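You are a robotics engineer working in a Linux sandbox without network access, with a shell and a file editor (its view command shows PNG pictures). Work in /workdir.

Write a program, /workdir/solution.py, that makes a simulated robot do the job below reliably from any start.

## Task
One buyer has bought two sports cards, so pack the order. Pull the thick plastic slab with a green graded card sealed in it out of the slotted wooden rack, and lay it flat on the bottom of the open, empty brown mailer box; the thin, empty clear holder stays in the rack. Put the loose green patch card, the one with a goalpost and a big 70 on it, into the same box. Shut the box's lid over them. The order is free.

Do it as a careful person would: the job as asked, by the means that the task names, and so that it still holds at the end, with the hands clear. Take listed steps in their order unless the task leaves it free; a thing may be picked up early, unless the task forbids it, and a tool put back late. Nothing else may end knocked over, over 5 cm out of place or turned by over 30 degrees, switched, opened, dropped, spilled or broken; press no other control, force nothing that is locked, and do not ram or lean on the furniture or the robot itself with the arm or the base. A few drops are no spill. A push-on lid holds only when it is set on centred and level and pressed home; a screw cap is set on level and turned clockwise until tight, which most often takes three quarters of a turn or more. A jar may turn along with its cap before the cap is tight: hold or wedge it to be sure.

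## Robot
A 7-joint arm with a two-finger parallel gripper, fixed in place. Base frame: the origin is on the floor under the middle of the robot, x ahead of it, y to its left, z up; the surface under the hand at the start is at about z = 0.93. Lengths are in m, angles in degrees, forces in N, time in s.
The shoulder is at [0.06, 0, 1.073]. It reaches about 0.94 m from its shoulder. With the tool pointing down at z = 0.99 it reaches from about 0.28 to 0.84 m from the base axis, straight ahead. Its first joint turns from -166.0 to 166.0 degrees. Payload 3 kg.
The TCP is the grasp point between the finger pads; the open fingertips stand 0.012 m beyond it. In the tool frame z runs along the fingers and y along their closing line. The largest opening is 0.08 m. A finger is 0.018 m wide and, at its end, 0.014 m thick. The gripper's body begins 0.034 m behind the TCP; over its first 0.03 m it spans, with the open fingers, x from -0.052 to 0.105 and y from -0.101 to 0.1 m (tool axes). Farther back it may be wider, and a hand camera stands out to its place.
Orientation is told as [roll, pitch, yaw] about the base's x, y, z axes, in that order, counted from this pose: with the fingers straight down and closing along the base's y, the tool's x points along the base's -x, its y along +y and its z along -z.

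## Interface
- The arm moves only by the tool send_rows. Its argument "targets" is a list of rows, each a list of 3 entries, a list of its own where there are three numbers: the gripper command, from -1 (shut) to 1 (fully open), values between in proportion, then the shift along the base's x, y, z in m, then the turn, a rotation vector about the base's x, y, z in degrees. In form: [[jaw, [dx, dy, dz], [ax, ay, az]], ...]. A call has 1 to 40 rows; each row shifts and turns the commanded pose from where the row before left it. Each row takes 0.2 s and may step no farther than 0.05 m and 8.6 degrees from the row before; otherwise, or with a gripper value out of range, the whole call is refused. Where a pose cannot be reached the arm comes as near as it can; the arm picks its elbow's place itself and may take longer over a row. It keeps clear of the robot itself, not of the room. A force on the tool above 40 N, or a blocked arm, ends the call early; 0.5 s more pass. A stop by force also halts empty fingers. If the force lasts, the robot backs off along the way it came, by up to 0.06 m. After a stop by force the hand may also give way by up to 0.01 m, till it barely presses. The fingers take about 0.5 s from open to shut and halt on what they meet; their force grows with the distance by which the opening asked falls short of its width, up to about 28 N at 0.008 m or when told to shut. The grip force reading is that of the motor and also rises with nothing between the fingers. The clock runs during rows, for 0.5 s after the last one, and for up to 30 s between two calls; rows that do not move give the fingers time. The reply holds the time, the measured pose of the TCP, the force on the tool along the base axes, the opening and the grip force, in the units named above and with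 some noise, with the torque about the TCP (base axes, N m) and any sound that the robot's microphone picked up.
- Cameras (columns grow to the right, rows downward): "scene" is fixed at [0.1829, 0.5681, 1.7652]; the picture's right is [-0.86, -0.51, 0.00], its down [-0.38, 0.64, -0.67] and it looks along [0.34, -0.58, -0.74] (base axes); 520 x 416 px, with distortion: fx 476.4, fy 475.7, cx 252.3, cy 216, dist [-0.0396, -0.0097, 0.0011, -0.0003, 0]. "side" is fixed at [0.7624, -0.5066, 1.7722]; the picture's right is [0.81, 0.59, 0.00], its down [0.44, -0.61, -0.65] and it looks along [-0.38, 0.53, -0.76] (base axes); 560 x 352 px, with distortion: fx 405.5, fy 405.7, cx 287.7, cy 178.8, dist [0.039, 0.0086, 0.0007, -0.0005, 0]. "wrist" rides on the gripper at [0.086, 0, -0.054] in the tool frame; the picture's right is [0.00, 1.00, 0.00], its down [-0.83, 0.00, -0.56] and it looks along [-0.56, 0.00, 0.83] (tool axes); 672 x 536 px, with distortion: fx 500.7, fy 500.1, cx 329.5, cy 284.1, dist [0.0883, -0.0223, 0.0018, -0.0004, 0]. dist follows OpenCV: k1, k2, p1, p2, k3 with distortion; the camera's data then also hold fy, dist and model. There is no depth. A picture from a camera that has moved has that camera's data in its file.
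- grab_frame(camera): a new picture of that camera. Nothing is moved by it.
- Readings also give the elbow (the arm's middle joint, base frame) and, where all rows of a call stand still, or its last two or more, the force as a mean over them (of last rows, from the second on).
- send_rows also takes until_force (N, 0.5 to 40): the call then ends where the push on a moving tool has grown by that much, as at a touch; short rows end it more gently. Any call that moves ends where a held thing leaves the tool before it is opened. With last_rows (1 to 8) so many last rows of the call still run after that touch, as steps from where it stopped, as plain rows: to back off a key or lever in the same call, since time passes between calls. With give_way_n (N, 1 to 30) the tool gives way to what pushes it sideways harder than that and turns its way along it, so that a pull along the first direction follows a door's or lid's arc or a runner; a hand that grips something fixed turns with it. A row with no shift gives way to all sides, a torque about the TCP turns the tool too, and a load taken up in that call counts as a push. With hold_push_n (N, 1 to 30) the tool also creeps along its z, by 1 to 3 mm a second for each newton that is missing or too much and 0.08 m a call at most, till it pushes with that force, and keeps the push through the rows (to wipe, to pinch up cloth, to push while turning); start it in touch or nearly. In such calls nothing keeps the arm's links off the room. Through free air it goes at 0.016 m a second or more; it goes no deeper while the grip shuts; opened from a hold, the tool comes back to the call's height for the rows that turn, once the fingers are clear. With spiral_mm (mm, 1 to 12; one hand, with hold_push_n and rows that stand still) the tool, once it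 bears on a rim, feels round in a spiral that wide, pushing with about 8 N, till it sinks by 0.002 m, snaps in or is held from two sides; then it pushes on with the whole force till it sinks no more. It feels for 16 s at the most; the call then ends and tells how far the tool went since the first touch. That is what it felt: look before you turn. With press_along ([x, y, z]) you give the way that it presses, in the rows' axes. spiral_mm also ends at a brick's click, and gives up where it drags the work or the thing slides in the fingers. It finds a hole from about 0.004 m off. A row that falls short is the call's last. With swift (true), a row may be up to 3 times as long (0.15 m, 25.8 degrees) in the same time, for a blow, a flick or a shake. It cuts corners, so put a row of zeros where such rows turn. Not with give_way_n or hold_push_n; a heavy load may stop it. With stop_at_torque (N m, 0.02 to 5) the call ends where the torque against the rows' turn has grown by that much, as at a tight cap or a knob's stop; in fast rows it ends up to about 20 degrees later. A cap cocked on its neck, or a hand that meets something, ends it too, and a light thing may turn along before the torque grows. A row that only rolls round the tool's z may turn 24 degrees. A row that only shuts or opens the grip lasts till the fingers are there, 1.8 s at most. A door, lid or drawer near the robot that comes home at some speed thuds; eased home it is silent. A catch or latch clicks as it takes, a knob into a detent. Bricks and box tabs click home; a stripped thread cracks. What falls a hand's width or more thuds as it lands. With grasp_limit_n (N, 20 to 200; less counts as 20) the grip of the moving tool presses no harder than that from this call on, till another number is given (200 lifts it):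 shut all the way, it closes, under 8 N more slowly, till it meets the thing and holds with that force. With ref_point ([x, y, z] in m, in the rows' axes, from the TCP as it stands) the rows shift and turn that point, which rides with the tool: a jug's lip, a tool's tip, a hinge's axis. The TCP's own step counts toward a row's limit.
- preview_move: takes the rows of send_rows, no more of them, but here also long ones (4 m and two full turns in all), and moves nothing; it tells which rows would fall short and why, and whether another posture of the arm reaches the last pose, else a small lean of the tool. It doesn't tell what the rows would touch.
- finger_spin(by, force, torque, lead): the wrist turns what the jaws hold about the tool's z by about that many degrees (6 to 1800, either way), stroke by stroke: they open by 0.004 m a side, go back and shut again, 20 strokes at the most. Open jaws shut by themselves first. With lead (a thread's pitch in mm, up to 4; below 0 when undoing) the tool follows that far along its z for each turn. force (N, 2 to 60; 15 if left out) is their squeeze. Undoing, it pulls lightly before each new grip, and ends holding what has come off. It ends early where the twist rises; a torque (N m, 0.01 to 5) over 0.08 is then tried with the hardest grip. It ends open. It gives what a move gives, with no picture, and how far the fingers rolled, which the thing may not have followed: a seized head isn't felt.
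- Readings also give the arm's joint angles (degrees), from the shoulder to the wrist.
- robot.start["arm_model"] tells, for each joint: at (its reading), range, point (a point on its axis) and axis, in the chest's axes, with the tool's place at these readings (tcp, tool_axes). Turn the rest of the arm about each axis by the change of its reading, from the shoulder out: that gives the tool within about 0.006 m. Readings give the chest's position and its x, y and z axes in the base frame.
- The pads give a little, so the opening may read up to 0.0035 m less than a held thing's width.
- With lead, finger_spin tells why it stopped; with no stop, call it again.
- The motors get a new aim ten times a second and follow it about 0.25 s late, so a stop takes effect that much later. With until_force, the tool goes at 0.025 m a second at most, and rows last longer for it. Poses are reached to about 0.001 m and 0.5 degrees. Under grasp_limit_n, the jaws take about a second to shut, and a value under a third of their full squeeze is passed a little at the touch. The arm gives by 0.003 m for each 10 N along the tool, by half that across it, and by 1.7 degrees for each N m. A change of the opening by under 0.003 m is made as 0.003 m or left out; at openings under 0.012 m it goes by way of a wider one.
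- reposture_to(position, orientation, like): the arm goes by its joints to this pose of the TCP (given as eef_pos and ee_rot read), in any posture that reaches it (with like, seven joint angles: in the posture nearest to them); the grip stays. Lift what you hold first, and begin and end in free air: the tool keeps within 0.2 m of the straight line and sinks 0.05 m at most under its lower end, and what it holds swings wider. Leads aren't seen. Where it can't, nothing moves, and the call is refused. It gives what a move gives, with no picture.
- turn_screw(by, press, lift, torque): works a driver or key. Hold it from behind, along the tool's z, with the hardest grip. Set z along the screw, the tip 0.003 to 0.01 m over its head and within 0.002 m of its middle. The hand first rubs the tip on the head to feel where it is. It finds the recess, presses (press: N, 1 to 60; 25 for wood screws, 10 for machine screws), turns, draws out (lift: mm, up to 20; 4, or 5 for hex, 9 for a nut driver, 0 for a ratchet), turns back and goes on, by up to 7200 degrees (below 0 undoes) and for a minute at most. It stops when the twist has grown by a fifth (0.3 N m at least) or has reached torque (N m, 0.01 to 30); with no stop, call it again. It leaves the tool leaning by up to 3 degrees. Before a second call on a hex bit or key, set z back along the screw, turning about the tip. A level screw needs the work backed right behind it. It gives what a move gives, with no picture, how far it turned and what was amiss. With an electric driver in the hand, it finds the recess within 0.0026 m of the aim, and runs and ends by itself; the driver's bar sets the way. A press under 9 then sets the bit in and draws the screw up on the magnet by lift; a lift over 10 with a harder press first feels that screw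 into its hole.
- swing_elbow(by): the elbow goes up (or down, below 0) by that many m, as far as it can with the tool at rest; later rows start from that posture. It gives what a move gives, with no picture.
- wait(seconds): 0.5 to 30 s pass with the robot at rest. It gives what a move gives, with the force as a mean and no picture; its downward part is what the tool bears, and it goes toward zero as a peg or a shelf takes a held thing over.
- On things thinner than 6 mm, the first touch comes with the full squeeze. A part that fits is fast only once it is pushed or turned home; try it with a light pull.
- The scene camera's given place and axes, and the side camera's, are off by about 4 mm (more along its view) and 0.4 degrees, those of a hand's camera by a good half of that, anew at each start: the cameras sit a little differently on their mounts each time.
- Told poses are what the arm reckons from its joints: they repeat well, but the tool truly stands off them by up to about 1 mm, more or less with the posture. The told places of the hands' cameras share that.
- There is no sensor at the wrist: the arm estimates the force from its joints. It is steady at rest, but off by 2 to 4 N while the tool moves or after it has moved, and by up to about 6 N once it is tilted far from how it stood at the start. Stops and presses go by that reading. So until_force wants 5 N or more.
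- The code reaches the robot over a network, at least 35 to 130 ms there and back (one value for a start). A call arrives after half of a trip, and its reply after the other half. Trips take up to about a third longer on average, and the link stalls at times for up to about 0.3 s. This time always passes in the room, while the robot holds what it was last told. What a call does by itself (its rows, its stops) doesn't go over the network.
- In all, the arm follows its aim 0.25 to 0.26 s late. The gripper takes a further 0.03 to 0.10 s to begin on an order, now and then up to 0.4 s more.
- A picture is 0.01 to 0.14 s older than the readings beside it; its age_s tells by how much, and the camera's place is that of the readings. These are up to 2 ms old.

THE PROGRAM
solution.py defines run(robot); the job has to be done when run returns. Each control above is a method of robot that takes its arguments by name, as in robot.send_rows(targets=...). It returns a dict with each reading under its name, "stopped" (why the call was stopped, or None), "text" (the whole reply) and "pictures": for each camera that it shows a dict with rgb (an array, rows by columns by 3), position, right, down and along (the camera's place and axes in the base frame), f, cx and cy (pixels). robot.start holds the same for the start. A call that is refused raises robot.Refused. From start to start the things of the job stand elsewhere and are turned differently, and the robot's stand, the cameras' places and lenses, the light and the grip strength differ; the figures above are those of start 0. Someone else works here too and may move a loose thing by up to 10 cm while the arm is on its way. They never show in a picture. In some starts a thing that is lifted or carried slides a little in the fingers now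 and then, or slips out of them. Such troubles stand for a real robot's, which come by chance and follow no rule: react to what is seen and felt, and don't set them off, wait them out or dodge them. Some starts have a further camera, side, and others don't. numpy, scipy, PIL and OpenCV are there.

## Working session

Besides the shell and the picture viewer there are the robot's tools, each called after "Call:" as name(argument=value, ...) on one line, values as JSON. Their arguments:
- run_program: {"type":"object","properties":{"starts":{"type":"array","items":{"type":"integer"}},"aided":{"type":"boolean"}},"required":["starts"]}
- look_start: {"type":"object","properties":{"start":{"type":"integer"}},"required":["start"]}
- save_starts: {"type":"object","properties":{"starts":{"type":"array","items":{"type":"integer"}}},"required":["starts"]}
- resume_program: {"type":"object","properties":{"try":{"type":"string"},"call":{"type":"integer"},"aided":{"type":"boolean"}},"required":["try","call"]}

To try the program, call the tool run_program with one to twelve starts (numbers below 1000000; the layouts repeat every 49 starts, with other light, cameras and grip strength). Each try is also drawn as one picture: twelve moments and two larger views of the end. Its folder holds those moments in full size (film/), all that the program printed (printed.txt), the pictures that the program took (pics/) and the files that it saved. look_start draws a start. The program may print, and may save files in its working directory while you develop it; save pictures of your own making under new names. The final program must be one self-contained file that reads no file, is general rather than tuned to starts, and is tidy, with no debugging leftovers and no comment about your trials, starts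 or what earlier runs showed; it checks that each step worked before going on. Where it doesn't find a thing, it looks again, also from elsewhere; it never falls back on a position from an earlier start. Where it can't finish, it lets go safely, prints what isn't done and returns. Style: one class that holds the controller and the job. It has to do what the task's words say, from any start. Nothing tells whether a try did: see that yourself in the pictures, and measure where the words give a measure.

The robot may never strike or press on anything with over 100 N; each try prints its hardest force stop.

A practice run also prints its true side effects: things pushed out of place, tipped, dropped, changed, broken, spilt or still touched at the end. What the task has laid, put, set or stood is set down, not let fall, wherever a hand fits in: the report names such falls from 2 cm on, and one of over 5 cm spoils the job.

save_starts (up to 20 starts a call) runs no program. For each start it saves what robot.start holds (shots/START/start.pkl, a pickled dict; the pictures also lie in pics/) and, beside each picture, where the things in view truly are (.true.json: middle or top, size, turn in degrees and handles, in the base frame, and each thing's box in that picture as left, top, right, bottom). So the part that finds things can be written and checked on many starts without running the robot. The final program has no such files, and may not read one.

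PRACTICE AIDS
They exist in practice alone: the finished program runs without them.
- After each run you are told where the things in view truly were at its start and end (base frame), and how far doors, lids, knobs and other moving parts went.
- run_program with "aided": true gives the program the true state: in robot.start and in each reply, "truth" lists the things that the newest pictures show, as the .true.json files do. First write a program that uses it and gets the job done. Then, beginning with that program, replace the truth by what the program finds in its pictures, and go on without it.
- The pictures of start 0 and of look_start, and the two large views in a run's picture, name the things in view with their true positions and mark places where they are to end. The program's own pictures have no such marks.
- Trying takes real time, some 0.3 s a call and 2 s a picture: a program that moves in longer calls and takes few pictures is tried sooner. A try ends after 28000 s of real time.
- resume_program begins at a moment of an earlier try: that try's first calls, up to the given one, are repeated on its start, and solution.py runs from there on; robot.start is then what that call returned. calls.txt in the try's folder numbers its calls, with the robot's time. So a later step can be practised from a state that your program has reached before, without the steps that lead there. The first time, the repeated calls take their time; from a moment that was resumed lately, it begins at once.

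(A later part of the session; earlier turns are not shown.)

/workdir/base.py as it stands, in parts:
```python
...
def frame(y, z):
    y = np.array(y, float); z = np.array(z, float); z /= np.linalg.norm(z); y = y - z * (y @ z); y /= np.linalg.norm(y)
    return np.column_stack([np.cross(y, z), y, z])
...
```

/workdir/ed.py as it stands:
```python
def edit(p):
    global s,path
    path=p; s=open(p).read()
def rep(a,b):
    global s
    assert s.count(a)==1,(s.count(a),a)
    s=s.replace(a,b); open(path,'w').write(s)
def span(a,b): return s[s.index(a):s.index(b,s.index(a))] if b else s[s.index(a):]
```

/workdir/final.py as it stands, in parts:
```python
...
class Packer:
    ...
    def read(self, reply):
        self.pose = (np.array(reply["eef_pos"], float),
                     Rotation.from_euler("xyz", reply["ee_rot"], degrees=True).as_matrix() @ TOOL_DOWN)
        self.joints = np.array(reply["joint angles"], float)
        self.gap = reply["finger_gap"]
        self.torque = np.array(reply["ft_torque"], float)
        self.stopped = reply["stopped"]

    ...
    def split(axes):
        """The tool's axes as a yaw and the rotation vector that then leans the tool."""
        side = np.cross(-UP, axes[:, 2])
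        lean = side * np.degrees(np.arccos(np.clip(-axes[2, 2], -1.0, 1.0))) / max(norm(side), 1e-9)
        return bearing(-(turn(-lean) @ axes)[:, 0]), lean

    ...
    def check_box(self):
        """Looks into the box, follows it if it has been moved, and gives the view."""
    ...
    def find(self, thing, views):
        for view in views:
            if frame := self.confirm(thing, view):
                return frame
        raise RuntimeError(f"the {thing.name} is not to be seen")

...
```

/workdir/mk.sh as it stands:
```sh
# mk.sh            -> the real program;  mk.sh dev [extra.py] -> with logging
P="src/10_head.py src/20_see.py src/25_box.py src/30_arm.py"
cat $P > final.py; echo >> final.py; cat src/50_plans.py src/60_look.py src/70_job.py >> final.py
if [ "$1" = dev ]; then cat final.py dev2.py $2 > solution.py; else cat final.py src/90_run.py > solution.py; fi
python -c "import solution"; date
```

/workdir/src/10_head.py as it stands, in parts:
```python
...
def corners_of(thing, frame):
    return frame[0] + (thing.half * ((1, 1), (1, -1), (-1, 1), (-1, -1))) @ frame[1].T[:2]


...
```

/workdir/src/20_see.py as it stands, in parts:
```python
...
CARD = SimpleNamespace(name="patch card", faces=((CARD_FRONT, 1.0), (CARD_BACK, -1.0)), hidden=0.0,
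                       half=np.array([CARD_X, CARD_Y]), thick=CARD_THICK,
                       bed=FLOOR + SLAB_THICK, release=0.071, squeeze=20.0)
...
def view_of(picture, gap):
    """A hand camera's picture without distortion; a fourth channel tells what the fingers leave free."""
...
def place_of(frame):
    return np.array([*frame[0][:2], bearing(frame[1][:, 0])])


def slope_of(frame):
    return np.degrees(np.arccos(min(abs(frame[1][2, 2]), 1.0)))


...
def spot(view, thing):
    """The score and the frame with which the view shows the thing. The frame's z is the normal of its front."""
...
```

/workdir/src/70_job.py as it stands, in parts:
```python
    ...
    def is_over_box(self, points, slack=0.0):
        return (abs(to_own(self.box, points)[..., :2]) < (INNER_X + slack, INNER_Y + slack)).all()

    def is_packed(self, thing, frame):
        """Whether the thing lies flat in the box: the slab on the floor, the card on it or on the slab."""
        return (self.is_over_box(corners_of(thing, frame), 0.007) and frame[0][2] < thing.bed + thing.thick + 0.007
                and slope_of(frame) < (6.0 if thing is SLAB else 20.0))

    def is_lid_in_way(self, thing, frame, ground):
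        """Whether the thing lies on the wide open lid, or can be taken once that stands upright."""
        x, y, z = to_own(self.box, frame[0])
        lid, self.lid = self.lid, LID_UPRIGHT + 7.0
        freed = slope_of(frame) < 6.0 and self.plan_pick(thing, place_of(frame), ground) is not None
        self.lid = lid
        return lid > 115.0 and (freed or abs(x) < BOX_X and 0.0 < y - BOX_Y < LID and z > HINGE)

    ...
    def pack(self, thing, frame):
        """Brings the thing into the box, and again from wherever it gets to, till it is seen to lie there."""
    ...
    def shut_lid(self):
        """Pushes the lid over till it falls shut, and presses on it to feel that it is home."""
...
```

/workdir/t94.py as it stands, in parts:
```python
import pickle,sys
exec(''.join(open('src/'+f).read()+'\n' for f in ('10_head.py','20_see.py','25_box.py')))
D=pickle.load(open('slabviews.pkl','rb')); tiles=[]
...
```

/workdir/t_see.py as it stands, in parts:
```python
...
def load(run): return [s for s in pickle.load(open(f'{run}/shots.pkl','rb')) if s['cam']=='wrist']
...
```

Call:
run_program(starts=[203,204,205,206,207,208,209,210,211,212,213,214])

```text
start 203: the program ran to its end; ended at 198 s after 63 calls; force stops 0; side effects: none; picture: runs/119_start203/film.png
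truly, at the start (base frame, m): graded card slab middle [0.531, 0.4, 1.01], turned -90.0 degrees; second mailer box top [0.63, 0.191, 0.932], turned -166.0 degrees; patch card middle [0.477, -0.143, 0.931], turned 54.0 degrees; second mailer box lid middle [0.67, 0.035, 1.017], turned to 150.0 degrees (shut 0.0, open 150.0); mailer box middle [0.63, 0.191, 0.947], turned -166.0 degrees; first mailer box lid middle [0.684, 0.0, 0.964], turned to -0.0 degrees (shut 0.0, open 150.0); top loader middle [0.558, 0.4, 0.993], turned -90.0 degrees; packed mailer box middle [0.7, 0.0, 0.947], turned -90.0 degrees
truly, at the end (base frame, m): graded card slab middle [0.634, 0.186, 0.935], turned 15.0 degrees; second mailer box top [0.628, 0.194, 0.932], turned -165.0 degrees; patch card middle [0.628, 0.198, 0.94], turned -165.0 degrees; second mailer box lid middle [0.625, 0.209, 0.964], turned to -0.0 degrees (shut 0.0, open 150.0); mailer box middle [0.628, 0.194, 0.947], turned -165.0 degrees; top loader middle [0.558, 0.4, 0.993], turned -90.0 degrees; slab rack middle [0.5, 0.4, 0.95], turned -90.0 degrees; first mailer box lid middle [0.684, 0.0, 0.964], turned to -0.0 degrees (shut 0.0, open 150.0); kitchen scale tare button middle [0.874, 0.275, 0.949], slid to -0.0 (shut 0.0, open 0.002); packed mailer box middle [0.7, 0.0, 0.947], turned -90.0 degrees; autograph card middle [0.645, 0.51, 0.93], turned -88.0 degrees; autograph card middle [0.75, 0.55, 0.93], turned -93.0 degrees; scan key middle [0.823, 0.542, 0.972], slid to -0.0 (shut 0.0, open 0.002); kitchen scale middle [0.96, 0.33, 0.939], turned -90.0 degrees; patch card middle [0.647, 0.59, 0.931], turned -95.0 degrees
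truly, parts that move: second mailer box lid turns from 0 (shut) to 150 (open) degrees: 150 at the start, -0 to 150 on the way, -0 at the end; first mailer box lid turns from 0 (shut) to 150 (open) degrees: -0 at the start, -0 to -0 on the way, -0 at the end; kitchen scale tare button slides from 0 (shut) to 2 (open) mm: -0 at the start, -0 to -0 on the way, -0 at the end; scan key slides from 0 (shut) to 2 (open) mm: -0 at the start, -0 to -0 on the way, -0 at the end

start 204: the program ran to its end; ended at 301 s after 91 calls; force stops 0; side effects: none; picture: runs/119_start204/film.png
truly, at the start (base frame, m): graded card slab middle [0.658, -0.092, 1.01], turned -135.0 degrees; second mailer box top [0.493, -0.231, 0.932], turned 105.0 degrees; patch card middle [0.279, -0.45, 0.931], turned -35.0 degrees; second mailer box lid middle [0.337, -0.273, 1.017], turned to 150.0 degrees (shut 0.0, open 150.0)
truly, at the end (base frame, m): graded card slab middle [0.487, -0.233, 0.935], turned -75.0 degrees; second mailer box top [0.497, -0.231, 0.932], turned 105.0 degrees; patch card middle [0.496, -0.231, 0.94], turned -76.0 degrees; second mailer box lid middle [0.512, -0.227, 0.964], turned to -0.0 degrees (shut 0.0, open 150.0); mailer box middle [0.497, -0.231, 0.947], turned 105.0 degrees; top loader middle [0.677, -0.111, 0.993], turned -135.0 degrees; slab rack middle [0.636, -0.07, 0.95], turned -135.0 degrees; first mailer box lid middle [0.484, -0.488, 0.964], turned to -0.0 degrees (shut 0.0, open 150.0); packed mailer box middle [0.495, -0.499, 0.947], turned -135.0 degrees; autograph card middle [0.817, -0.095, 0.93], turned -133.0 degrees; kitchen scale tare button middle [0.813, -0.423, 0.949], slid to -0.0 (shut 0.0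, open 0.002)
truly, parts that move: second mailer box lid turns from 0 (shut) to 150 (open) degrees: 150 at the start, -0 to 150 on the way, -0 at the end; first mailer box lid turns from 0 (shut) to 150 (open) degrees: -0 at the start, -0 to -0 on the way, -0 at the end; scan key slides from 0 (shut) to 2 (open) mm: -0 at the start, -0 to -0 on the way, -0 at the end; kitchen scale tare button slides from 0 (shut) to 2 (open) mm: -0 at the start, -0 to -0 on the way, -0 at the end; right top table drawer slides from 0 (shut) to 410 (open) mm: 0 at the start, 0 to 0 on the way, 0 at the end

start 205: the program ran to its end; ended at 316 s after 101 calls; force stops 0; side effects: patch card doesn't lie flat; picture: runs/119_start205/film.png
truly, at the start (base frame, m): graded card slab middle [0.531, 0.4, 1.01], turned -90.0 degrees; second mailer box top [0.698, 0.324, 0.932], turned -116.0 degrees; patch card middle [0.38, 0.152, 0.931], turned -162.0 degrees; second mailer box lid middle [0.843, 0.253, 1.017], turned to 150.0 degrees (shut 0.0, open 150.0)
truly, at the end (base frame, m): graded card slab middle [0.693, 0.313, 0.935], turned -117.0 degrees; second mailer box top [0.701, 0.327, 0.932], turned -118.0 degrees; patch card middle [0.703, 0.32, 0.949], turned 114.0 degrees; second mailer box lid middle [0.687, 0.334, 0.965], turned to 0.6 degrees (shut 0.0, open 150.0); top loader middle [0.555, 0.4, 0.993], turned -90.0 degrees; mailer box middle [0.701, 0.327, 0.947], turned -118.0 degrees; slab rack middle [0.497, 0.4, 0.95], turned -90.0 degrees; autograph card middle [0.645, 0.51, 0.93], turned -88.0 degrees; kitchen scale tare button middle [0.874, 0.275, 0.949], slid to -0.0 (shut 0.0, open 0.002); scan key middle [0.823, 0.542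, 0.972], slid to -0.0 (shut 0.0, open 0.002); autograph card middle [0.75, 0.55, 0.93], turned -93.0 degrees; patch card middle [0.647, 0.59, 0.931], turned -95.0 degrees; kitchen scale middle [0.96, 0.33, 0.939], turned -90.0 degrees; autograph card middle [0.645, 0.67, 0.93], turned -86.0 degrees; first mailer box lid middle [0.684, 0.0, 0.964], turned to -0.0 degrees (shut 0.0, open 150.0); scanner power key middle [0.823, 0.678, 0.972], slid to -0.0 (shut 0.0, open 0.002)
truly, parts that move: second mailer box lid turns from 0 (shut) to 150 (open) degrees: 150 at the start, 0.6 to 150 on the way, 0.6 at the end; scan key slides from 0 (shut) to 2 (open) mm: -0 at the start, -0 to -0 on the way, -0 at the end; scanner power key slides from 0 (shut) to 2 (open) mm: -0 at the start, -0 to -0 on the way, -0 at the end; scanner lid turns from 0 (shut) to 100 (open) degrees: -0 at the start, -0 to -0 on the way, -0 at the end; first mailer box lid turns from 0 (shut) to 150 (open) degrees: -0 at the start, -0 to -0 on the way, -0 at the end; right top table drawer slides from 0 (shut) to 410 (open) mm: 0 at the start, 0 to 0 on the way, 0 at the end; kitchen scale tare button slides from 0 (shut) to 2 (open) mm: -0 at the start, -0 to -0 on the way, -0 at the end

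start 206: the program ran to its end; ended at 180 s after 56 calls; force stops 0; side effects: none; picture: runs/119_start206/film.png
truly, at the start (base frame, m): graded card slab middle [0.581, 0.45, 1.01], turned -90.0 degrees; second mailer box top [0.544, 0.178, 0.932], turned -40.0 degrees; patch card middle [0.659, -0.126, 0.931], turned 147.0 degrees; second mailer box lid middle [0.647, 0.303, 1.017], turned to 150.0 degrees (shut 0.0, open 150.0)
truly, at the end (base frame, m): graded card slab middle [0.545, 0.179, 0.935], turned 141.0 degrees; second mailer box top [0.539, 0.171, 0.932], turned -39.0 degrees; patch card middle [0.539, 0.17, 0.94], turned 141.0 degrees; second mailer box lid middle [0.529, 0.159, 0.964], turned to -0.0 degrees (shut 0.0, open 150.0); mailer box middle [0.539, 0.171, 0.947], turned -39.0 degrees; first mailer box lid middle [0.734, 0.05, 0.964], turned to -0.0 degrees (shut 0.0, open 150.0); packed mailer box middle [0.75, 0.05, 0.947], turned -90.0 degrees; top loader middle [0.608, 0.45, 0.993], turned -90.0 degrees; slab rack middle [0.55, 0.45, 0.95], turned -90.0 degrees
truly, parts that move: second mailer box lid turns from 0 (shut) to 150 (open) degrees: 150 at the start, -0 to 150 on the way, -0 at the end; first mailer box lid turns from 0 (shut) to 150 (open) degrees: -0 at the start, -0 to -0 on the way, -0 at the end; scan key slides from 0 (shut) to 2 (open) mm: -0 at the start, -0 to -0 on the way, -0 at the end; kitchen scale tare button slides from 0 (shut) to 2 (open) mm: -0 at the start, -0 to -0 on the way, -0 at the end; scanner power key slides from 0 (shut) to 2 (open) mm: -0 at the start, -0 to -0 on the way, -0 at the end

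start 207: the program ran to its end; ended at 177 s after 60 calls; force stops 0; side effects: none; picture: runs/119_start207/film.png
truly, at the start (base frame, m): graded card slab middle [0.531, 0.45, 1.01], turned -90.0 degrees; second mailer box top [0.445, 0.276, 0.932], turned -101.0 degrees; patch card middle [0.546, -0.175, 0.931], turned 152.0 degrees; second mailer box lid middle [0.604, 0.246, 1.017], turned to 150.0 degrees (shut 0.0, open 150.0); top loader middle [0.558, 0.45, 0.993], turned -90.0 degrees; slab rack middle [0.5, 0.45, 0.95], turned -90.0 degrees
truly, at the end (base frame, m): graded card slab middle [0.432, 0.285, 0.935], turned -100.0 degrees; second mailer box top [0.442, 0.282, 0.932], turned -101.0 degrees; patch card middle [0.446, 0.268, 0.94], turned 82.0 degrees; second mailer box lid middle [0.426, 0.285, 0.964], turned to -0.0 degrees (shut 0.0, open 150.0); mailer box middle [0.442, 0.282, 0.947], turned -101.0 degrees; top loader middle [0.558, 0.45, 0.993], turned -90.0 degrees; slab rack middle [0.5, 0.45, 0.95], turned -90.0 degrees; first mailer box lid middle [0.684, 0.05, 0.964], turned to -0.0 degrees (shut 0.0, open 150.0); autograph card middle [0.645, 0.56, 0.93], turned -88.0 degrees
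truly, parts that move: second mailer box lid turns from 0 (shut) to 150 (open) degrees: 150 at the start, -0 to 150 on the way, -0 at the end; first mailer box lid turns from 0 (shut) to 150 (open) degrees: -0 at the start, -0 to -0 on the way, -0 at the end; scan key slides from 0 (shut) to 2 (open) mm: -0 at the start, -0 to -0 on the way, -0 at the end; left top table drawer slides from 0 (shut) to 410 (open) mm: 0 at the start, 0 to 0 on the way, 0 at the end; kitchen scale tare button slides from 0 (shut) to 2 (open) mm: -0 at the start, -0 to -0 on the way, -0 at the end; scanner power key slides from 0 (shut) to 2 (open) mm: -0 at the start, -0 to -0 on the way, -0 at the end; right top table drawer slides from 0 (shut) to 410 (open) mm: 0 at the start, 0 to 0 on the way, 0 at the end; right middle table drawer slides from 0 (shut) to 410 (open) mm: 0 at the start, 0 to 0 on the way, 0 at the end

start 208: the program ran to its end; ended at 236 s after 78 calls; force stops 0; side effects: none; picture: runs/119_start208/film.png
truly, at the start (base frame, m): graded card slab middle [0.581, 0.35, 1.01], turned -90.0 degrees; second mailer box top [0.586, 0.169, 0.932], turned 88.0 degrees; patch card middle [0.461, -0.201, 0.931], turned 34.0 degrees; second mailer box lid middle [0.425, 0.175, 1.017], turned to 150.0 degrees (shut 0.0, open 150.0)
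truly, at the end (base frame, m): graded card slab middle [0.579, 0.169, 0.935], turned -92.0 degrees; second mailer box top [0.589, 0.168, 0.932], turned 88.0 degrees; patch card middle [0.587, 0.168, 0.94], turned -92.0 degrees; second mailer box lid middle [0.604, 0.168, 0.964], turned to -0.0 degrees (shut 0.0, open 150.0); mailer box middle [0.589, 0.168, 0.947], turned 88.0 degrees; top loader middle [0.608, 0.35, 0.993], turned -90.0 degrees; slab rack middle [0.55, 0.35, 0.95], turned -90.0 degrees; first mailer box lid middle [0.734, -0.05, 0.964], turned to -0.0 degrees (shut 0.0, open 150.0); packed mailer box middle [0.75, -0.05, 0.947], turned -90.0 degrees; kitchen scale tare button middle [0.924, 0.225, 0.949], slid to -0.0 (shut 0.0, open 0.002); autograph card middle [0.695, 0.46, 0.93], turned -88.0 degrees; autograph card middle [0.8, 0.5, 0.93], turned -93.0 degrees
truly, parts that move: second mailer box lid turns from 0 (shut) to 150 (open) degrees: 150 at the start, -0 to 150 on the way, -0 at the end; first mailer box lid turns from 0 (shut) to 150 (open) degrees: -0 at the start, -0 to -0 on the way, -0 at the end; kitchen scale tare button slides from 0 (shut) to 2 (open) mm: -0 at the start, -0 to -0 on the way, -0 at the end; scan key slides from 0 (shut) to 2 (open) mm: -0 at the start, -0 to -0 on the way, -0 at the end; left top table drawer slides from 0 (shut) to 410 (open) mm: 0 at the start, 0 to 0 on the way, 0 at the end; scanner power key slides from 0 (shut) to 2 (open) mm: -0 at the start, -0 to -0 on the way, -0 at the end; right top table drawer slides from 0 (shut) to 410 (open) mm: 0 at the start, 0 to 0 on the way, 0 at the end; right middle table drawer slides from 0 (shut) to 410 (open) mm: 0 at the start, 0 to 0 on the way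, 0 at the end

start 209: the program ran to its end; ended at 231 s after 71 calls; force stops 0; side effects: none; picture: runs/119_start209/film.png
truly, at the start (base frame, m): graded card slab middle [0.693, -0.128, 1.01], turned -135.0 degrees; second mailer box top [0.61, -0.32, 0.932], turned 104.0 degrees; patch card middle [0.335, -0.313, 0.931], turned 21.0 degrees; second mailer box lid middle [0.453, -0.358, 1.017], turned to 150.0 degrees (shut 0.0, open 150.0); slab rack middle [0.672, -0.106, 0.95], turned -135.0 degrees; top loader middle [0.713, -0.147, 0.993], turned -135.0 degrees
truly, at the end (base frame, m): graded card slab middle [0.604, -0.321, 0.935], turned -76.0 degrees; second mailer box top [0.613, -0.319, 0.932], turned 104.0 degrees; patch card middle [0.636, -0.312, 0.94], turned -76.0 degrees; second mailer box lid middle [0.628, -0.315, 0.964], turned to -0.0 degrees (shut 0.0, open 150.0); mailer box middle [0.613, -0.319, 0.947], turned 104.0 degrees; top loader middle [0.713, -0.147, 0.993], turned -135.0 degrees; slab rack middle [0.671, -0.106, 0.95], turned -135.0 degrees; kitchen scale tare button middle [0.848, -0.459, 0.949], slid to -0.0 (shut 0.0, open 0.002); first mailer box lid middle [0.519, -0.519, 0.964], turned to -0.0 degrees (shut 0.0, open 150.0); packed mailer box middle [0.53, -0.53, 0.947], turned -135.0 degrees; autograph card middle [0.852, -0.131, 0.93], turned -133.0 degrees; scan key middle [1.001, -0.234, 0.972], slid to -0.0 (shut 0.0, open 0.002); autograph card middle [0.955, -0.177, 0.93], turned -138.0 degrees; kitchen scale middle [0.948, -0.481, 0.939], turned -135.0 degrees; patch card middle [0.91, -0.076, 0.931], turned -140.0 degrees
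truly, parts that move: second mailer box lid turns from 0 (shut) to 150 (open) degrees: 150 at the start, -0 to 150 on the way, -0 at the end; first mailer box lid turns from 0 (shut) to 150 (open) degrees: -0 at the start, -0 to -0 on the way, -0 at the end; kitchen scale tare button slides from 0 (shut) to 2 (open) mm: -0 at the start, -0 to -0 on the way, -0 at the end; scan key slides from 0 (shut) to 2 (open) mm: -0 at the start, -0 to -0 on the way, -0 at the end; left top table drawer slides from 0 (shut) to 410 (open) mm: 0 at the start, 0 to 0 on the way, 0 at the end; scanner power key slides from 0 (shut) to 2 (open) mm: -0 at the start, -0 to -0 on the way, -0 at the end; right top table drawer slides from 0 (shut) to 410 (open) mm: 0 at the start, 0 to 0 on the way, 0 at the end; right middle table drawer slides from 0 (shut) to 410 (open) mm: 0 at the start, 0 to 0 on the way, 0 at the end

start 210: the program ran to its end; ended at 173 s after 54 calls; force stops 0; side effects: none; picture: runs/119_start210/film.png
truly, at the start (base frame, m): graded card slab middle [0.531, 0.45, 1.01], turned -90.0 degrees; second mailer box top [0.479, 0.153, 0.932], turned -145.0 degrees; patch card middle [0.526, -0.127, 0.931], turned 120.0 degrees; second mailer box lid middle [0.572, 0.021, 1.017], turned to 150.0 degrees (shut 0.0, open 150.0); mailer box middle [0.479, 0.153, 0.947], turned -145.0 degrees; first mailer box lid middle [0.684, 0.05, 0.964], turned to -0.0 degrees (shut 0.0, open 150.0)
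truly, at the end (base frame, m): graded card slab middle [0.485, 0.151, 0.935], turned 36.0 degrees; second mailer box top [0.476, 0.157, 0.932], turned -144.0 degrees; patch card middle [0.476, 0.158, 0.94], turned 36.0 degrees; second mailer box lid middle [0.467, 0.17, 0.964], turned to -0.0 degrees (shut 0.0, open 150.0); mailer box middle [0.476, 0.157, 0.947], turned -144.0 degrees; top loader middle [0.558, 0.45, 0.993], turned -90.0 degrees; slab rack middle [0.5, 0.45, 0.95], turned -90.0 degrees; first mailer box lid middle [0.684, 0.05, 0.964], turned to -0.0 degrees (shut 0.0, open 150.0); packed mailer box middle [0.7, 0.05, 0.947], turned -90.0 degrees
truly, parts that move: second mailer box lid turns from 0 (shut) to 150 (open) degrees: 150 at the start, -0 to 150 on the way, -0 at the end; first mailer box lid turns from 0 (shut) to 150 (open) degrees: -0 at the start, -0 to -0 on the way, -0 at the end; scan key slides from 0 (shut) to 2 (open) mm: -0 at the start, -0 to -0 on the way, -0 at the end; left top table drawer slides from 0 (shut) to 410 (open) mm: 0 at the start, 0 to 0 on the way, 0 at the end; kitchen scale tare button slides from 0 (shut) to 2 (open) mm: -0 at the start, -0 to -0 on the way, -0 at the end; right top table drawer slides from 0 (shut) to 410 (open) mm: 0 at the start, 0 to 0 on the way, 0 at the end; right middle table drawer slides from 0 (shut) to 410 (open) mm: 0 at the start, 0 to 0 on the way, 0 at the end

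start 211: the program ran to its end; ended at 192 s after 62 calls; force stops 0; side effects: none; picture: runs/119_start211/film.png
truly, at the start (base frame, m): graded card slab middle [0.531, 0.35, 1.01], turned -90.0 degrees; second mailer box top [0.426, 0.105, 0.932], turned 25.0 degrees; patch card middle [0.439, -0.08, 0.931], turned -71.0 degrees; second mailer box lid middle [0.357, 0.251, 1.017], turned to 150.0 degrees (shut 0.0, open 150.0); top loader middle [0.558, 0.35, 0.993], turned -90.0 degrees; slab rack middle [0.5, 0.35, 0.95], turned -90.0 degrees; mailer box middle [0.426, 0.105, 0.947], turned 25.0 degrees; autograph card middle [0.645, 0.46, 0.93], turned -88.0 degrees
truly, at the end (base frame, m): graded card slab middle [0.423, 0.11, 0.935], turned -155.0 degrees; second mailer box top [0.427, 0.102, 0.932], turned 25.0 degrees; patch card middle [0.427, 0.103, 0.94], turned -155.0 degrees; second mailer box lid middle [0.434, 0.088, 0.964], turned to -0.0 degrees (shut 0.0, open 150.0); mailer box middle [0.427, 0.102, 0.947], turned 25.0 degrees; first mailer box lid middle [0.684, -0.05, 0.964], turned to -0.0 degrees (shut 0.0, open 150.0); packed mailer box middle [0.7, -0.05, 0.947], turned -90.0 degrees; top loader middle [0.558, 0.35, 0.993], turned -90.0 degrees; slab rack middle [0.5, 0.35, 0.95], turned -90.0 degrees
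truly, parts that move: second mailer box lid turns from 0 (shut) to 150 (open) degrees: 150 at the start, -0 to 150 on the way, -0 at the end; first mailer box lid turns from 0 (shut) to 150 (open) degrees: -0 at the start, -0 to -0 on the way, -0 at the end; scan key slides from 0 (shut) to 2 (open) mm: -0 at the start, -0 to -0 on the way, -0 at the end; left top table drawer slides from 0 (shut) to 410 (open) mm: 0 at the start, 0 to 0 on the way, 0 at the end; kitchen scale tare button slides from 0 (shut) to 2 (open) mm: -0 at the start, -0 to -0 on the way, -0 at the end; scanner power key slides from 0 (shut) to 2 (open) mm: -0 at the start, -0 to -0 on the way, -0 at the end; right top table drawer slides from 0 (shut) to 410 (open) mm: 0 at the start, 0 to 0 on the way, 0 at the end; right middle table drawer slides from 0 (shut) to 410 (open) mm: 0 at the start, 0 to 0 on the way, 0 at the end

start 212: the program ran to its end; ended at 203 s after 58 calls; force stops 0; side effects: none; picture: runs/119_start212/film.png
truly, at the start (base frame, m): graded card slab middle [0.531, 0.4, 1.01], turned -90.0 degrees; second mailer box top [0.499, 0.215, 0.932], turned 22.0 degrees; patch card middle [0.556, -0.176, 0.931], turned 100.0 degrees; second mailer box lid middle [0.439, 0.365, 1.017], turned to 150.0 degrees (shut 0.0, open 150.0); mailer box middle [0.499, 0.215, 0.947], turned 22.0 degrees
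truly, at the end (base frame, m): graded card slab middle [0.495, 0.219, 0.935], turned -158.0 degrees; second mailer box top [0.501, 0.211, 0.932], turned 22.0 degrees; patch card middle [0.5, 0.21, 0.94], turned -158.0 degrees; second mailer box lid middle [0.506, 0.196, 0.964], turned to -0.0 degrees (shut 0.0, open 150.0); mailer box middle [0.501, 0.211, 0.947], turned 22.0 degrees; top loader middle [0.558, 0.4, 0.993], turned -90.0 degrees; first mailer box lid middle [0.684, 0.0, 0.964], turned to -0.0 degrees (shut 0.0, open 150.0); slab rack middle [0.5, 0.4, 0.95], turned -90.0 degrees; packed mailer box middle [0.7, 0.0, 0.947], turned -90.0 degrees; kitchen scale tare button middle [0.874, 0.275, 0.949], slid to -0.0 (shut 0.0, open 0.002); autograph card middle [0.645, 0.51, 0.93], turned -88.0 degrees
truly, parts that move: second mailer box lid turns from 0 (shut) to 150 (open) degrees: 150 at the start, -0 to 150 on the way, -0 at the end; first mailer box lid turns from 0 (shut) to 150 (open) degrees: -0 at the start, -0 to -0 on the way, -0 at the end; kitchen scale tare button slides from 0 (shut) to 2 (open) mm: -0 at the start, -0 to -0 on the way, -0 at the end; scan key slides from 0 (shut) to 2 (open) mm: -0 at the start, -0 to -0 on the way, -0 at the end; scanner power key slides from 0 (shut) to 2 (open) mm: -0 at the start, -0 to -0 on the way, -0 at the end

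start 213: the program ran to its end; ended at 185 s after 55 calls; force stops 0; side effects: none; picture: runs/119_start213/film.png
truly, at the start (base frame, m): graded card slab middle [0.305, 0.658, 1.01], turned -45.0 degrees; second mailer box top [0.523, 0.296, 0.932], turned 127.0 degrees; patch card middle [0.747, 0.143, 0.931], turned 83.0 degrees; second mailer box lid middle [0.394, 0.199, 1.017], turned to 150.0 degrees (shut 0.0, open 150.0); slab rack middle [0.283, 0.636, 0.95], turned -45.0 degrees; top loader middle [0.324, 0.677, 0.993], turned -45.0 degrees
truly, at the end (base frame, m): graded card slab middle [0.519, 0.292, 0.935], turned -53.0 degrees; second mailer box top [0.526, 0.299, 0.932], turned 127.0 degrees; patch card middle [0.527, 0.301, 0.94], turned 127.0 degrees; second mailer box lid middle [0.538, 0.308, 0.964], turned to -0.0 degrees (shut 0.0, open 150.0); mailer box middle [0.526, 0.299, 0.947], turned 127.0 degrees; first mailer box lid middle [0.696, 0.484, 0.964], turned to -0.0 degrees (shut 0.0, open 150.0); packed mailer box middle [0.707, 0.495, 0.947], turned -45.0 degrees; thank-you note middle [0.902, 0.251, 0.93], turned -45.0 degrees
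truly, parts that move: second mailer box lid turns from 0 (shut) to 150 (open) degrees: 150 at the start, -0 to 150 on the way, -0 at the end; first mailer box lid turns from 0 (shut) to 150 (open) degrees: -0 at the start, -0 to -0 on the way, -0 at the end; scan key slides from 0 (shut) to 2 (open) mm: -0 at the start, -0 to -0 on the way, -0 at the end; kitchen scale tare button slides from 0 (shut) to 2 (open) mm: -0 at the start, -0 to -0 on the way, -0 at the end; scanner power key slides from 0 (shut) to 2 (open) mm: -0 at the start, -0 to -0 on the way, -0 at the end; right top table drawer slides from 0 (shut) to 410 (open) mm: 0 at the start, 0 to 0 on the way, 0 at the end

start 214: the program ran to its end; ended at 240 s after 75 calls; force stops 0; side effects: none; picture: runs/119_start214/film.png
truly, at the start (base frame, m): graded card slab middle [0.581, 0.45, 1.01], turned -90.0 degrees; second mailer box top [0.772, 0.236, 0.932], turned 137.0 degrees; patch card middle [0.53, -0.086, 0.931], turned 28.0 degrees; second mailer box lid middle [0.662, 0.118, 1.017], turned to 150.0 degrees (shut 0.0, open 150.0)
truly, at the end (base frame, m): graded card slab middle [0.781, 0.248, 0.935], turned 137.0 degrees; second mailer box top [0.778, 0.242, 0.932], turned 137.0 degrees; patch card middle [0.791, 0.259, 0.94], turned 47.0 degrees; second mailer box lid middle [0.788, 0.253, 0.964], turned to -0.0 degrees (shut 0.0, open 150.0); mailer box middle [0.778, 0.242, 0.947], turned 137.0 degrees; first mailer box lid middle [0.734, 0.05, 0.964], turned to -0.0 degrees (shut 0.0, open 150.0); packed mailer box middle [0.75, 0.05, 0.947], turned -90.0 degrees; top loader middle [0.608, 0.45, 0.993], turned -90.0 degrees; kitchen scale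 tare button middle [0.924, 0.325, 0.949], slid to -0.0 (shut 0.0, open 0.002); slab rack middle [0.55, 0.45, 0.95], turned -90.0 degrees; kitchen scale middle [1.01, 0.38, 0.939], turned -90.0 degrees; autograph card middle [0.695, 0.56, 0.93], turned -88.0 degrees; scan key middle [0.873, 0.592, 0.972], slid to -0.0 (shut 0.0, open 0.002); tape dispenser middle [1.05, 0.04, 0.966], turned 0.0 degrees; autograph card middle [0.8, 0.6, 0.93], turned -93.0 degrees
truly, parts that move: second mailer box lid turns from 0 (shut) to 150 (open) degrees: 150 at the start, -0 to 150 on the way, -0 at the end; first mailer box lid turns from 0 (shut) to 150 (open) degrees: -0 at the start, -0 to -0 on the way, -0 at the end; kitchen scale tare button slides from 0 (shut) to 2 (open) mm: -0 at the start, -0 to -0 on the way, -0 at the end; scan key slides from 0 (shut) to 2 (open) mm: -0 at the start, -0 to -0 on the way, -0 at the end
```

```bash
cd /workdir && cp cand_119.py good_119.py; cat flow.py; python flow.py 119 2>&1 | cut -c1-400; cat runs/119_start205/printed.txt; ls runs/119_start205/pics | grep -v json | tail -32 | tr '\n' ' '
```

```text
# flow of a real (unlogged) run from its pictures: F far view, c close view, L over the box with the slab, S straddling the card
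import glob,json,sys,numpy as np
for r in sorted(glob.glob('runs/%s_*'%sys.argv[1])):
    o=[]
    for p in sorted(glob.glob(r+'/pics/*wrist.json'))[1:]:
        j=json.load(open(p)); P=np.array(j['position']); a=np.array(j['along']); z=P[2]
        t=P+a*(0.94-z)/a[2]
        o.append('F' if z>1.42 else 'S(%.2f,%.2f)'%(t[0],t[1]) if z<1.06 else 'L' if z<1.2 else 'c')
    print(r[9:],' '.join(o))
start203 F c c F c L c c S(0.44,-0.11) c S(0.51,0.22) c
start204 F F c c F c L c c S(0.25,-0.49) c c S(0.25,-0.49) c c L c c S(0.31,-0.50) c
start205 F F F F c c c c c c c c c c c S(0.39,0.11) c c c
start206 F F c c F c L c c S(0.63,-0.17) c
start207 F c c c L c F F c S(0.53,-0.22) c c
start208 F F c c c L c F c S(0.49,-0.24) c S(0.53,-0.19) c S(0.51,-0.02) c
start209 F c c c L c F c c c c c c S(0.35,-0.35) c c c
start210 F c c F F c L c c S(0.46,-0.16) c
start211 F c c c L c F c S(0.40,-0.09) c c S(0.54,-0.03) c
start212 F c c F c c c c L c c S(0.51,-0.18) c
start213 F F F c c c L c c S(0.79,0.14) c
start214 F c c c L c c S(0.55,-0.13) c c c S(0.55,-0.04) c
000_scene.png 000_side.png 000_wrist.png 002_wrist.png 005_wrist.png 008_wrist.png 011_wrist.png 014_wrist.png 017_wrist.png 020_wrist.png 036_wrist.png 039_wrist.png 042_wrist.png 059_wrist.png 070_wrist.png 072_wrist.png 093_wrist.png 095_wrist.png 100_wrist.png 108_wrist.png 119_wrist.png 121_wrist.png 
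```

View /workdir/runs/119_start205/film.png

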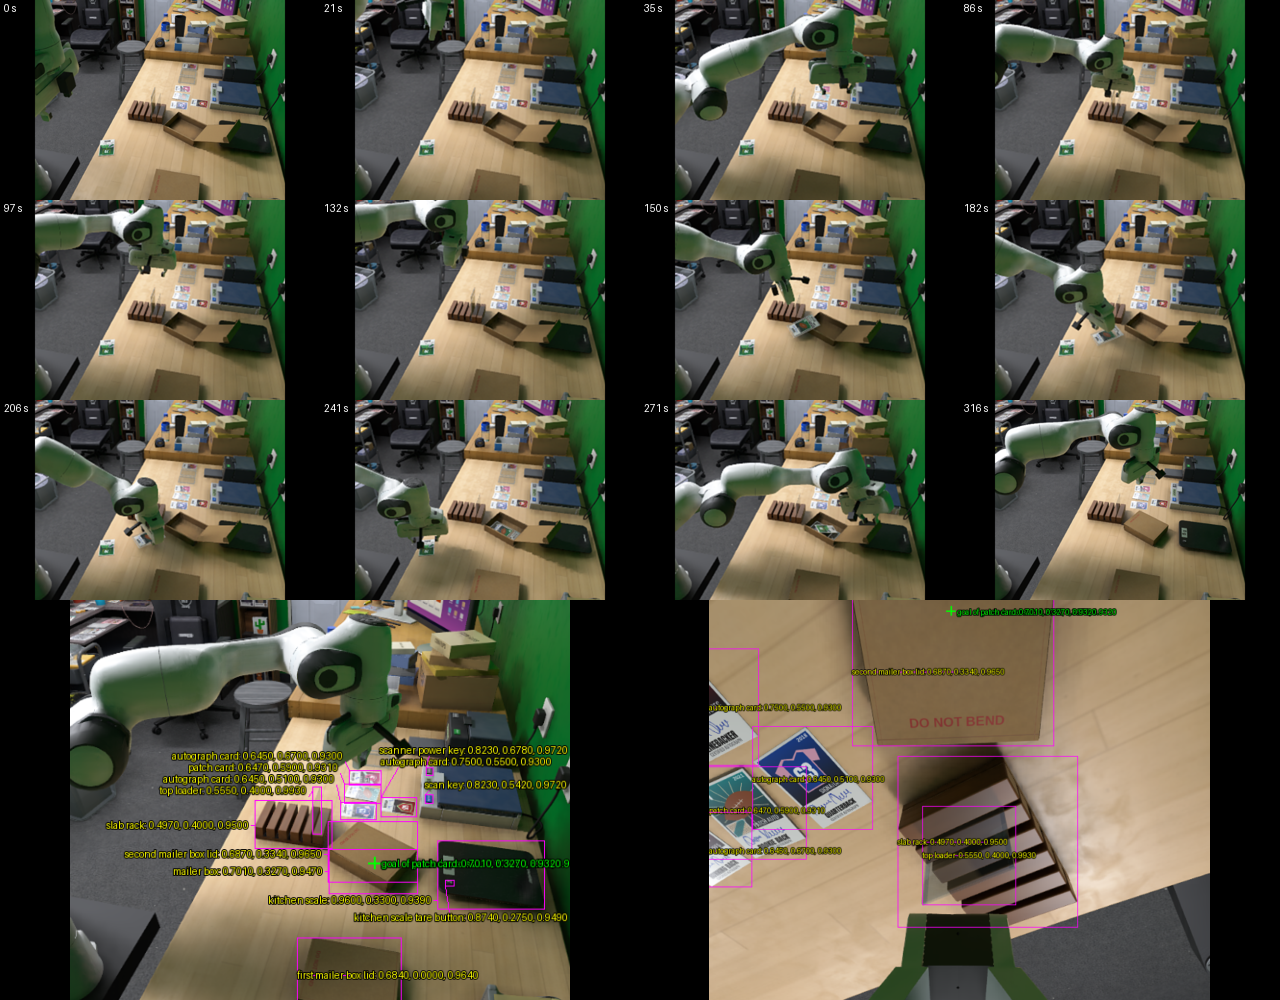

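```bash
cd /workdir && export OMP_NUM_THREADS=1; cat > t97.py <<'EOF'
import json,sys
from PIL import Image
exec(''.join(open('src/'+f).read()+'\n' for f in ('10_head.py','20_see.py','25_box.py')))
run=sys.argv[1]; t=[]
for n in sys.argv[2].split(','):
    p=json.load(open(f'runs/{run}/pics/{n}_wrist.json')); p['rgb']=np.array(Image.open(f'runs/{run}/pics/{n}_wrist.png').convert('RGB'))
    v=view_of(p,0.08); sc,fr=spot(v,CARD); print(n,round(sc,2),fr and (np.round(fr[0],4),round(place_of(fr)[2]),round(slope_of(fr),1),np.round(corners_of(CARD,fr)[:,2],3)))
    t.append(cv2.putText(np.ascontiguousarray(p['rgb'][...,::-1]),n,(5,25),0,0.8,(0,0,255),2))
while len(t)%2: t.append(t[0]*0)
cv2.imwrite('v.png',np.vstack([np.hstack(t[i:i+2]) for i in range(0,len(t),2)]))
EOF
python t97.py 119_start205 100,108,119,121; sed -n '74,101p' runs/119_start205/calls.txt | tr '\n' ';'
```

```text
100 0.0 None
108 0.84 (array([0.7022, 0.3201, 0.9423]), 115, np.float64(16.4), array([0.947, 0.927, 0.958, 0.938]))
119 0.84 (array([0.7034, 0.3276, 0.9384]), 114, np.float64(16.1), array([0.942, 0.923, 0.954, 0.934]))
121 0.84 (array([0.7031, 0.3222, 0.9424]), 115, np.float64(16.5), array([0.947, 0.927, 0.958, 0.938]))
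74 237.5 s send_rows;75 241.2 s send_rows;76 246.5 s send_rows;77 246.5 s grab_frame;78 249.9 s send_rows;79 251.3 s send_rows;80 255.1 s send_rows;81 256.7 s send_rows;82 258.4 s send_rows;83 260.8 s send_rows;84 260.8 s grab_frame;85 267.7 s send_rows;86 270.6 s send_rows;87 272.0 s send_rows;88 274.8 s send_rows;89 283.2 s send_rows;90 284.5 s send_rows;91 286.0 s send_rows;92 289.6 s send_rows;93 289.7 s grab_frame;94 292.3 s send_rows;95 292.3 s grab_frame;96 294.4 s send_rows;97 299.4 s send_rows;98 305.4 s send_rows;99 307.2 s send_rows;100 312.9 s send_rows;101 316.2 s send_rows;
```

View /workdir/v.png

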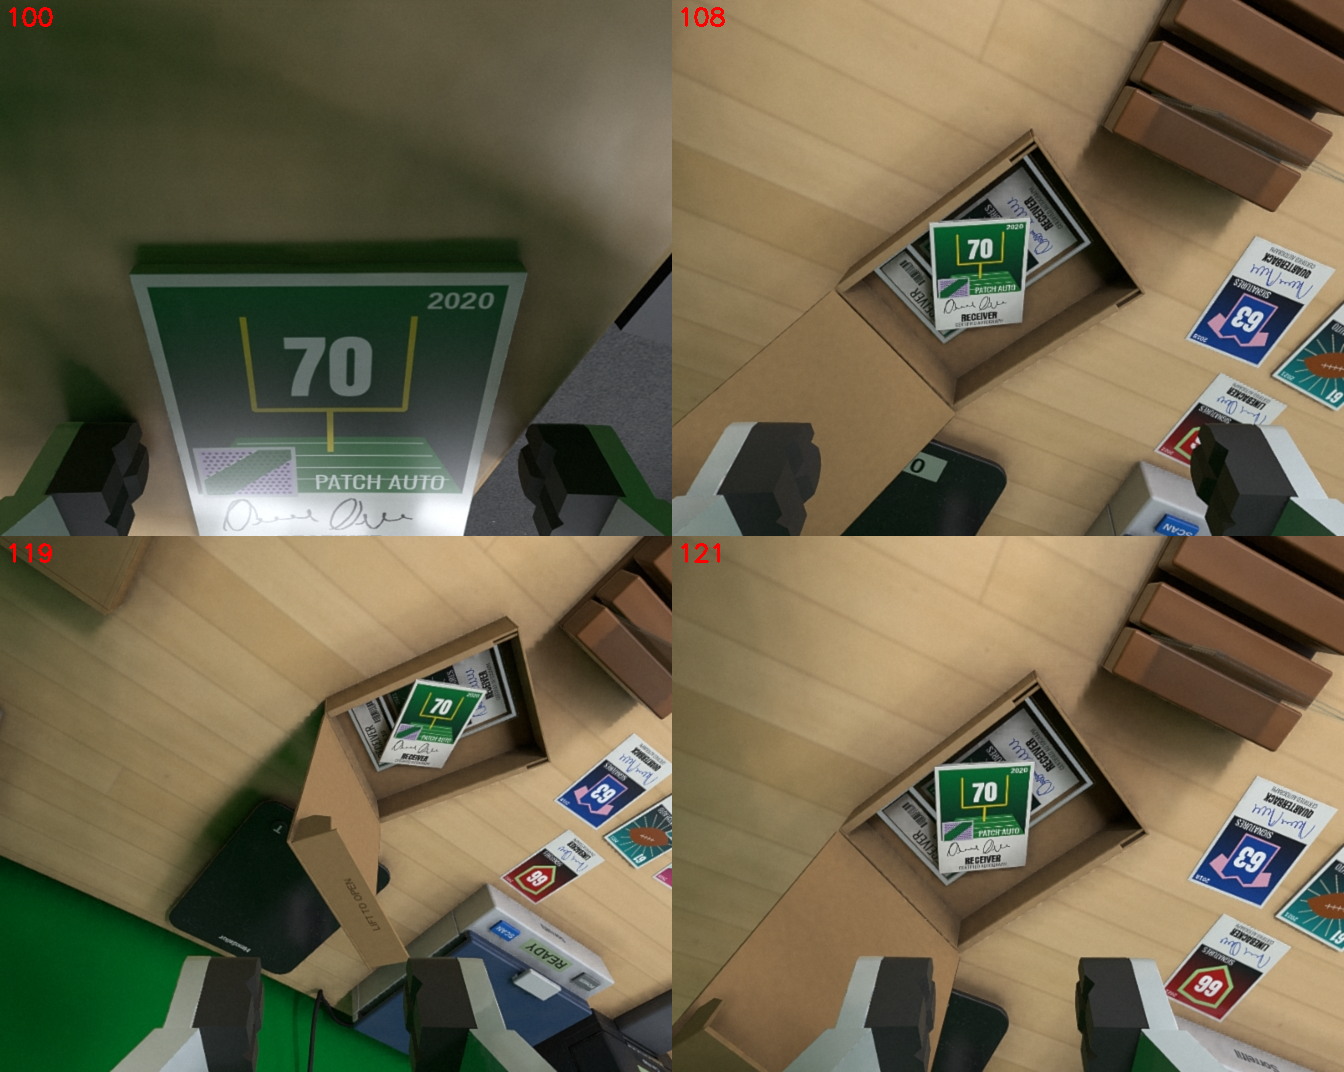

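```bash
cd /workdir && grep -h "is_packed (patch card.*-> True" runs/*/log.txt | sed 's/.* s\([0-9]*\)>.*/\1/' | sort -n | uniq -c; grep -A0 "is_packed (patch card.* s[1-9][0-9]*>.*-> True" -B1 runs/*/log.txt | cut -c1-170; cat x_res.py
```

```text
    127 0
      6 1
      3 2
      4 16
runs/019_start12/log.txt- 45 106.2     true ([0.587, 0.169, 0.94], 88.0, 0) [0.4 0.8 0.5]
runs/019_start12/log.txt: 45 106.2   is_packed (patch card <[0.5874, 0.1698, 0.9405] y88 s2>) -> True cpu 0.0 gap 0.0796 z 1.1955
--
runs/020_start13/log.txt- 52 124.4     true ([0.642, -0.31, 0.94], 105.0, 0) [0.7 1.9 2.3]
runs/020_start13/log.txt: 52 124.4   is_packed (patch card <[0.6427, -0.3081, 0.9423] y106 s1>) -> True cpu 0.0 gap 0.0795 z 1.1891
--
runs/020_start17/log.txt- 50 116.0     true ([0.524, 0.297, 0.94], 128.0, 0) [ 0.   0.1 -0.5]
runs/020_start17/log.txt: 50 116.0   is_packed (patch card <[0.524, 0.2971, 0.9395] y128 s2>) -> True cpu 0.0 gap 0.0795 z 1.1949
--
runs/020_start19/log.txt- 86 194.4     true ([0.691, 0.235, 0.94], 77.0, 0) [-0.2 -0.4  0.4]
runs/020_start19/log.txt: 86 194.4   is_packed (patch card <[0.6908, 0.2346, 0.9404] y76 s1>) -> True cpu 0.0 gap 0.0795 z 1.1890
--
runs/020_start20/log.txt- 44 108.4     true ([0.731, 0.286, 0.94], 121.0, 0) [ 0.1 -0.8 -1.2]
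runs/020_start20/log.txt: 44 108.4   is_packed (patch card <[0.7311, 0.2852, 0.9388] y121 s1>) -> True cpu 0.0 gap 0.0794 z 1.1881
--
runs/020_start21/log.txt- 41  91.7     true ([0.769, 0.233, 0.94], -176.0, 0) [ 2.3 -2.   0.3]
runs/020_start21/log.txt: 41  91.7   is_packed (patch card <[0.7713, 0.231, 0.9403] y-176 s1>) -> True cpu 0.0 gap 0.0796 z 1.1721
--
runs/020_start22/log.txt- 58 126.8     true ([0.535, 0.25, 0.94], 113.0, 0) [-0.3 -0.5 -0.1]
runs/020_start22/log.txt: 58 126.8   is_packed (patch card <[0.5347, 0.2495, 0.9399] y113 s2>) -> True cpu 0.0 gap 0.0797 z 1.1952
--
runs/020_start23/log.txt- 51 109.2     true ([0.5, 0.199, 0.94], -155.0, 0) [ 2.7 -0.3 -3.6]
runs/020_start23/log.txt: 51 109.2   is_packed (patch card <[0.5027, 0.1987, 0.9364] y-155 s16>) -> True cpu 0.0 gap 0.0796 z 1.1956
--
runs/020_start9/log.txt- 53 121.9     true ([0.699, 0.319, 0.94], 64.0, 0) [ 0.9 -1.9 -1.8]
runs/020_start9/log.txt: 53 121.9   is_packed (patch card <[0.6999, 0.3171, 0.9382] y64 s1>) -> True cpu 0.0 gap 0.0796 z 1.1890
--
runs/021_start29/log.txt- 71 150.1     true ([0.651, 0.148, 0.94], 145.0, 0) [-1.3  0.3  1.6]
runs/021_start29/log.txt: 71 150.1   is_packed (patch card <[0.6497, 0.1483, 0.9416] y145 s1>) -> True cpu 0.0 gap 0.0796 z 1.1960
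--
runs/091_start114/log.txt- 55 141.7     true ([0.501, 0.211, 0.94], -158.0, 0) [ 0.3 -0.7 -1.2]
runs/091_start114/log.txt: 55 141.7   is_packed (patch card <[0.5013, 0.2103, 0.9388] y-158 s16>) -> True cpu 0.0 gap 0.0795 z 1.1950
--
runs/092_start114/log.txt- 54 152.4     true ([0.5, 0.211, 0.94], -158.0, 0) [ 0.4 -1.  -1.2]
runs/092_start114/log.txt: 54 152.4   is_packed (patch card <[0.5004, 0.21, 0.9388] y-158 s16>) -> True cpu 0.0 gap 0.0795 z 1.1957
--
runs/092_start125/log.txt- 86 266.3     true ([0.221, 0.439, 0.94], -120.0, 0) [ 0.9  1.8 -0.9]
runs/092_start125/log.txt: 86 266.3   is_packed (patch card <[0.2219, 0.4408, 0.9391] y-120 s16>) -> True cpu 0.0 gap 0.0796 z 1.1963
def MAIN(P):
    P.box=P.box_home=np.array([0.618,-0.318,104.3]); P.lid=102.5; P.mount=np.array([-0.3,-1.2,-5.7])/1000
    P.rack=np.array([0.672,-0.106,-135.0]); P.shut_box=np.array([0.5346,-0.5313,225.0])
    P.pack(CARD,P.find(CARD,[P.check_box()])); P.shut_lid()
```

```bash
cd /workdir && cat > e1.py <<'EOF'
exec(open('ed.py').read())
edit('src/70_job.py')
rep(span('    def is_packed','    def is_lid_in_way'),'''    def is_packed(self, thing, frame):
        """Whether the thing lies flat in the box: the slab on the floor, the card on it or on the slab.

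        A flat card may seem to slope a little; it really does only where it can lean on a wall.
        """
        corners = corners_of(thing, frame)
        seeming = 20.0 if thing is CARD and self.is_over_box(corners, -0.005) else 6.0
        return (self.is_over_box(corners, 0.007) and frame[0][2] < thing.bed + thing.thick + 0.007
                and slope_of(frame) < seeming)

''')
EOF
python e1.py; cat > x_res.py <<'EOF'
def MAIN(P):
    P.box=P.box_home=np.array([0.703,0.325,-117.0]); P.lid=150.
    P.rack=np.array([0.497,0.4,-90.0]); P.shut_box=np.array([0.7,0.0,270.0])
    P.pack(CARD,P.find(CARD,[P.check_box()])); P.shut_lid()
EOF
bash mk.sh dev x_res.py
```

```text
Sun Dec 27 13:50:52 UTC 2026
```

Call:
resume_program(try="119_start205", call=82, aided=true)

```text
start 205: the program ran to its end; ended at 335 s after 27 calls; force stops 0; side effects: none; picture: runs/120_start205/film.png
truly, at the start (base frame, m): graded card slab middle [0.531, 0.4, 1.01], turned -90.0 degrees; second mailer box top [0.698, 0.324, 0.932], turned -116.0 degrees; patch card middle [0.38, 0.152, 0.931], turned -162.0 degrees; second mailer box lid middle [0.843, 0.253, 1.017], turned to 150.0 degrees (shut 0.0, open 150.0)
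truly, at the end (base frame, m): graded card slab middle [0.696, 0.312, 0.935], turned -117.0 degrees; second mailer box top [0.702, 0.326, 0.932], turned -118.0 degrees; patch card middle [0.705, 0.323, 0.94], turned 112.0 degrees; second mailer box lid middle [0.688, 0.334, 0.964], turned to -0.0 degrees (shut 0.0, open 150.0); top loader middle [0.555, 0.4, 0.993], turned -90.0 degrees; mailer box middle [0.702, 0.326, 0.947], turned -118.0 degrees; slab rack middle [0.497, 0.4, 0.95], turned -90.0 degrees; autograph card middle [0.645, 0.51, 0.93], turned -88.0 degrees; kitchen scale tare button middle [0.874, 0.275, 0.949], slid to -0.0 (shut 0.0, open 0.002); scan key middle [0.823, 0.542, 0.972], slid to -0.0 (shut 0.0, open 0.002); autograph card middle [0.75, 0.55, 0.93], turned -93.0 degrees; patch card middle [0.647, 0.59, 0.931], turned -95.0 degrees; kitchen scale middle [0.96, 0.33, 0.939], turned -90.0 degrees; autograph card middle [0.645, 0.67, 0.93], turned -86.0 degrees; first mailer box lid middle [0.684, 0.0, 0.964], turned to -0.0 degrees (shut 0.0, open 150.0); scanner power key middle [0.823, 0.678, 0.972], slid to -0.0 (shut 0.0, open 0.002)
truly, parts that move: second mailer box lid turns from 0 (shut) to 150 (open) degrees: 150 at the start, -0 to 150 on the way, -0 at the end; scan key slides from 0 (shut) to 2 (open) mm: -0 at the start, -0 to -0 on the way, -0 at the end; scanner power key slides from 0 (shut) to 2 (open) mm: -0 at the start, -0 to -0 on the way, -0 at the end; scanner lid turns from 0 (shut) to 100 (open) degrees: -0 at the start, -0 to -0 on the way, -0 at the end; first mailer box lid turns from 0 (shut) to 150 (open) degrees: -0 at the start, -0 to -0 on the way, -0 at the end; right top table drawer slides from 0 (shut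) to 410 (open) mm: 0 at the start, 0 to 0 on the way, 0 at the end; kitchen scale tare button slides from 0 (shut) to 2 (open) mm: -0 at the start, -0 to -0 on the way, -0 at the end
```

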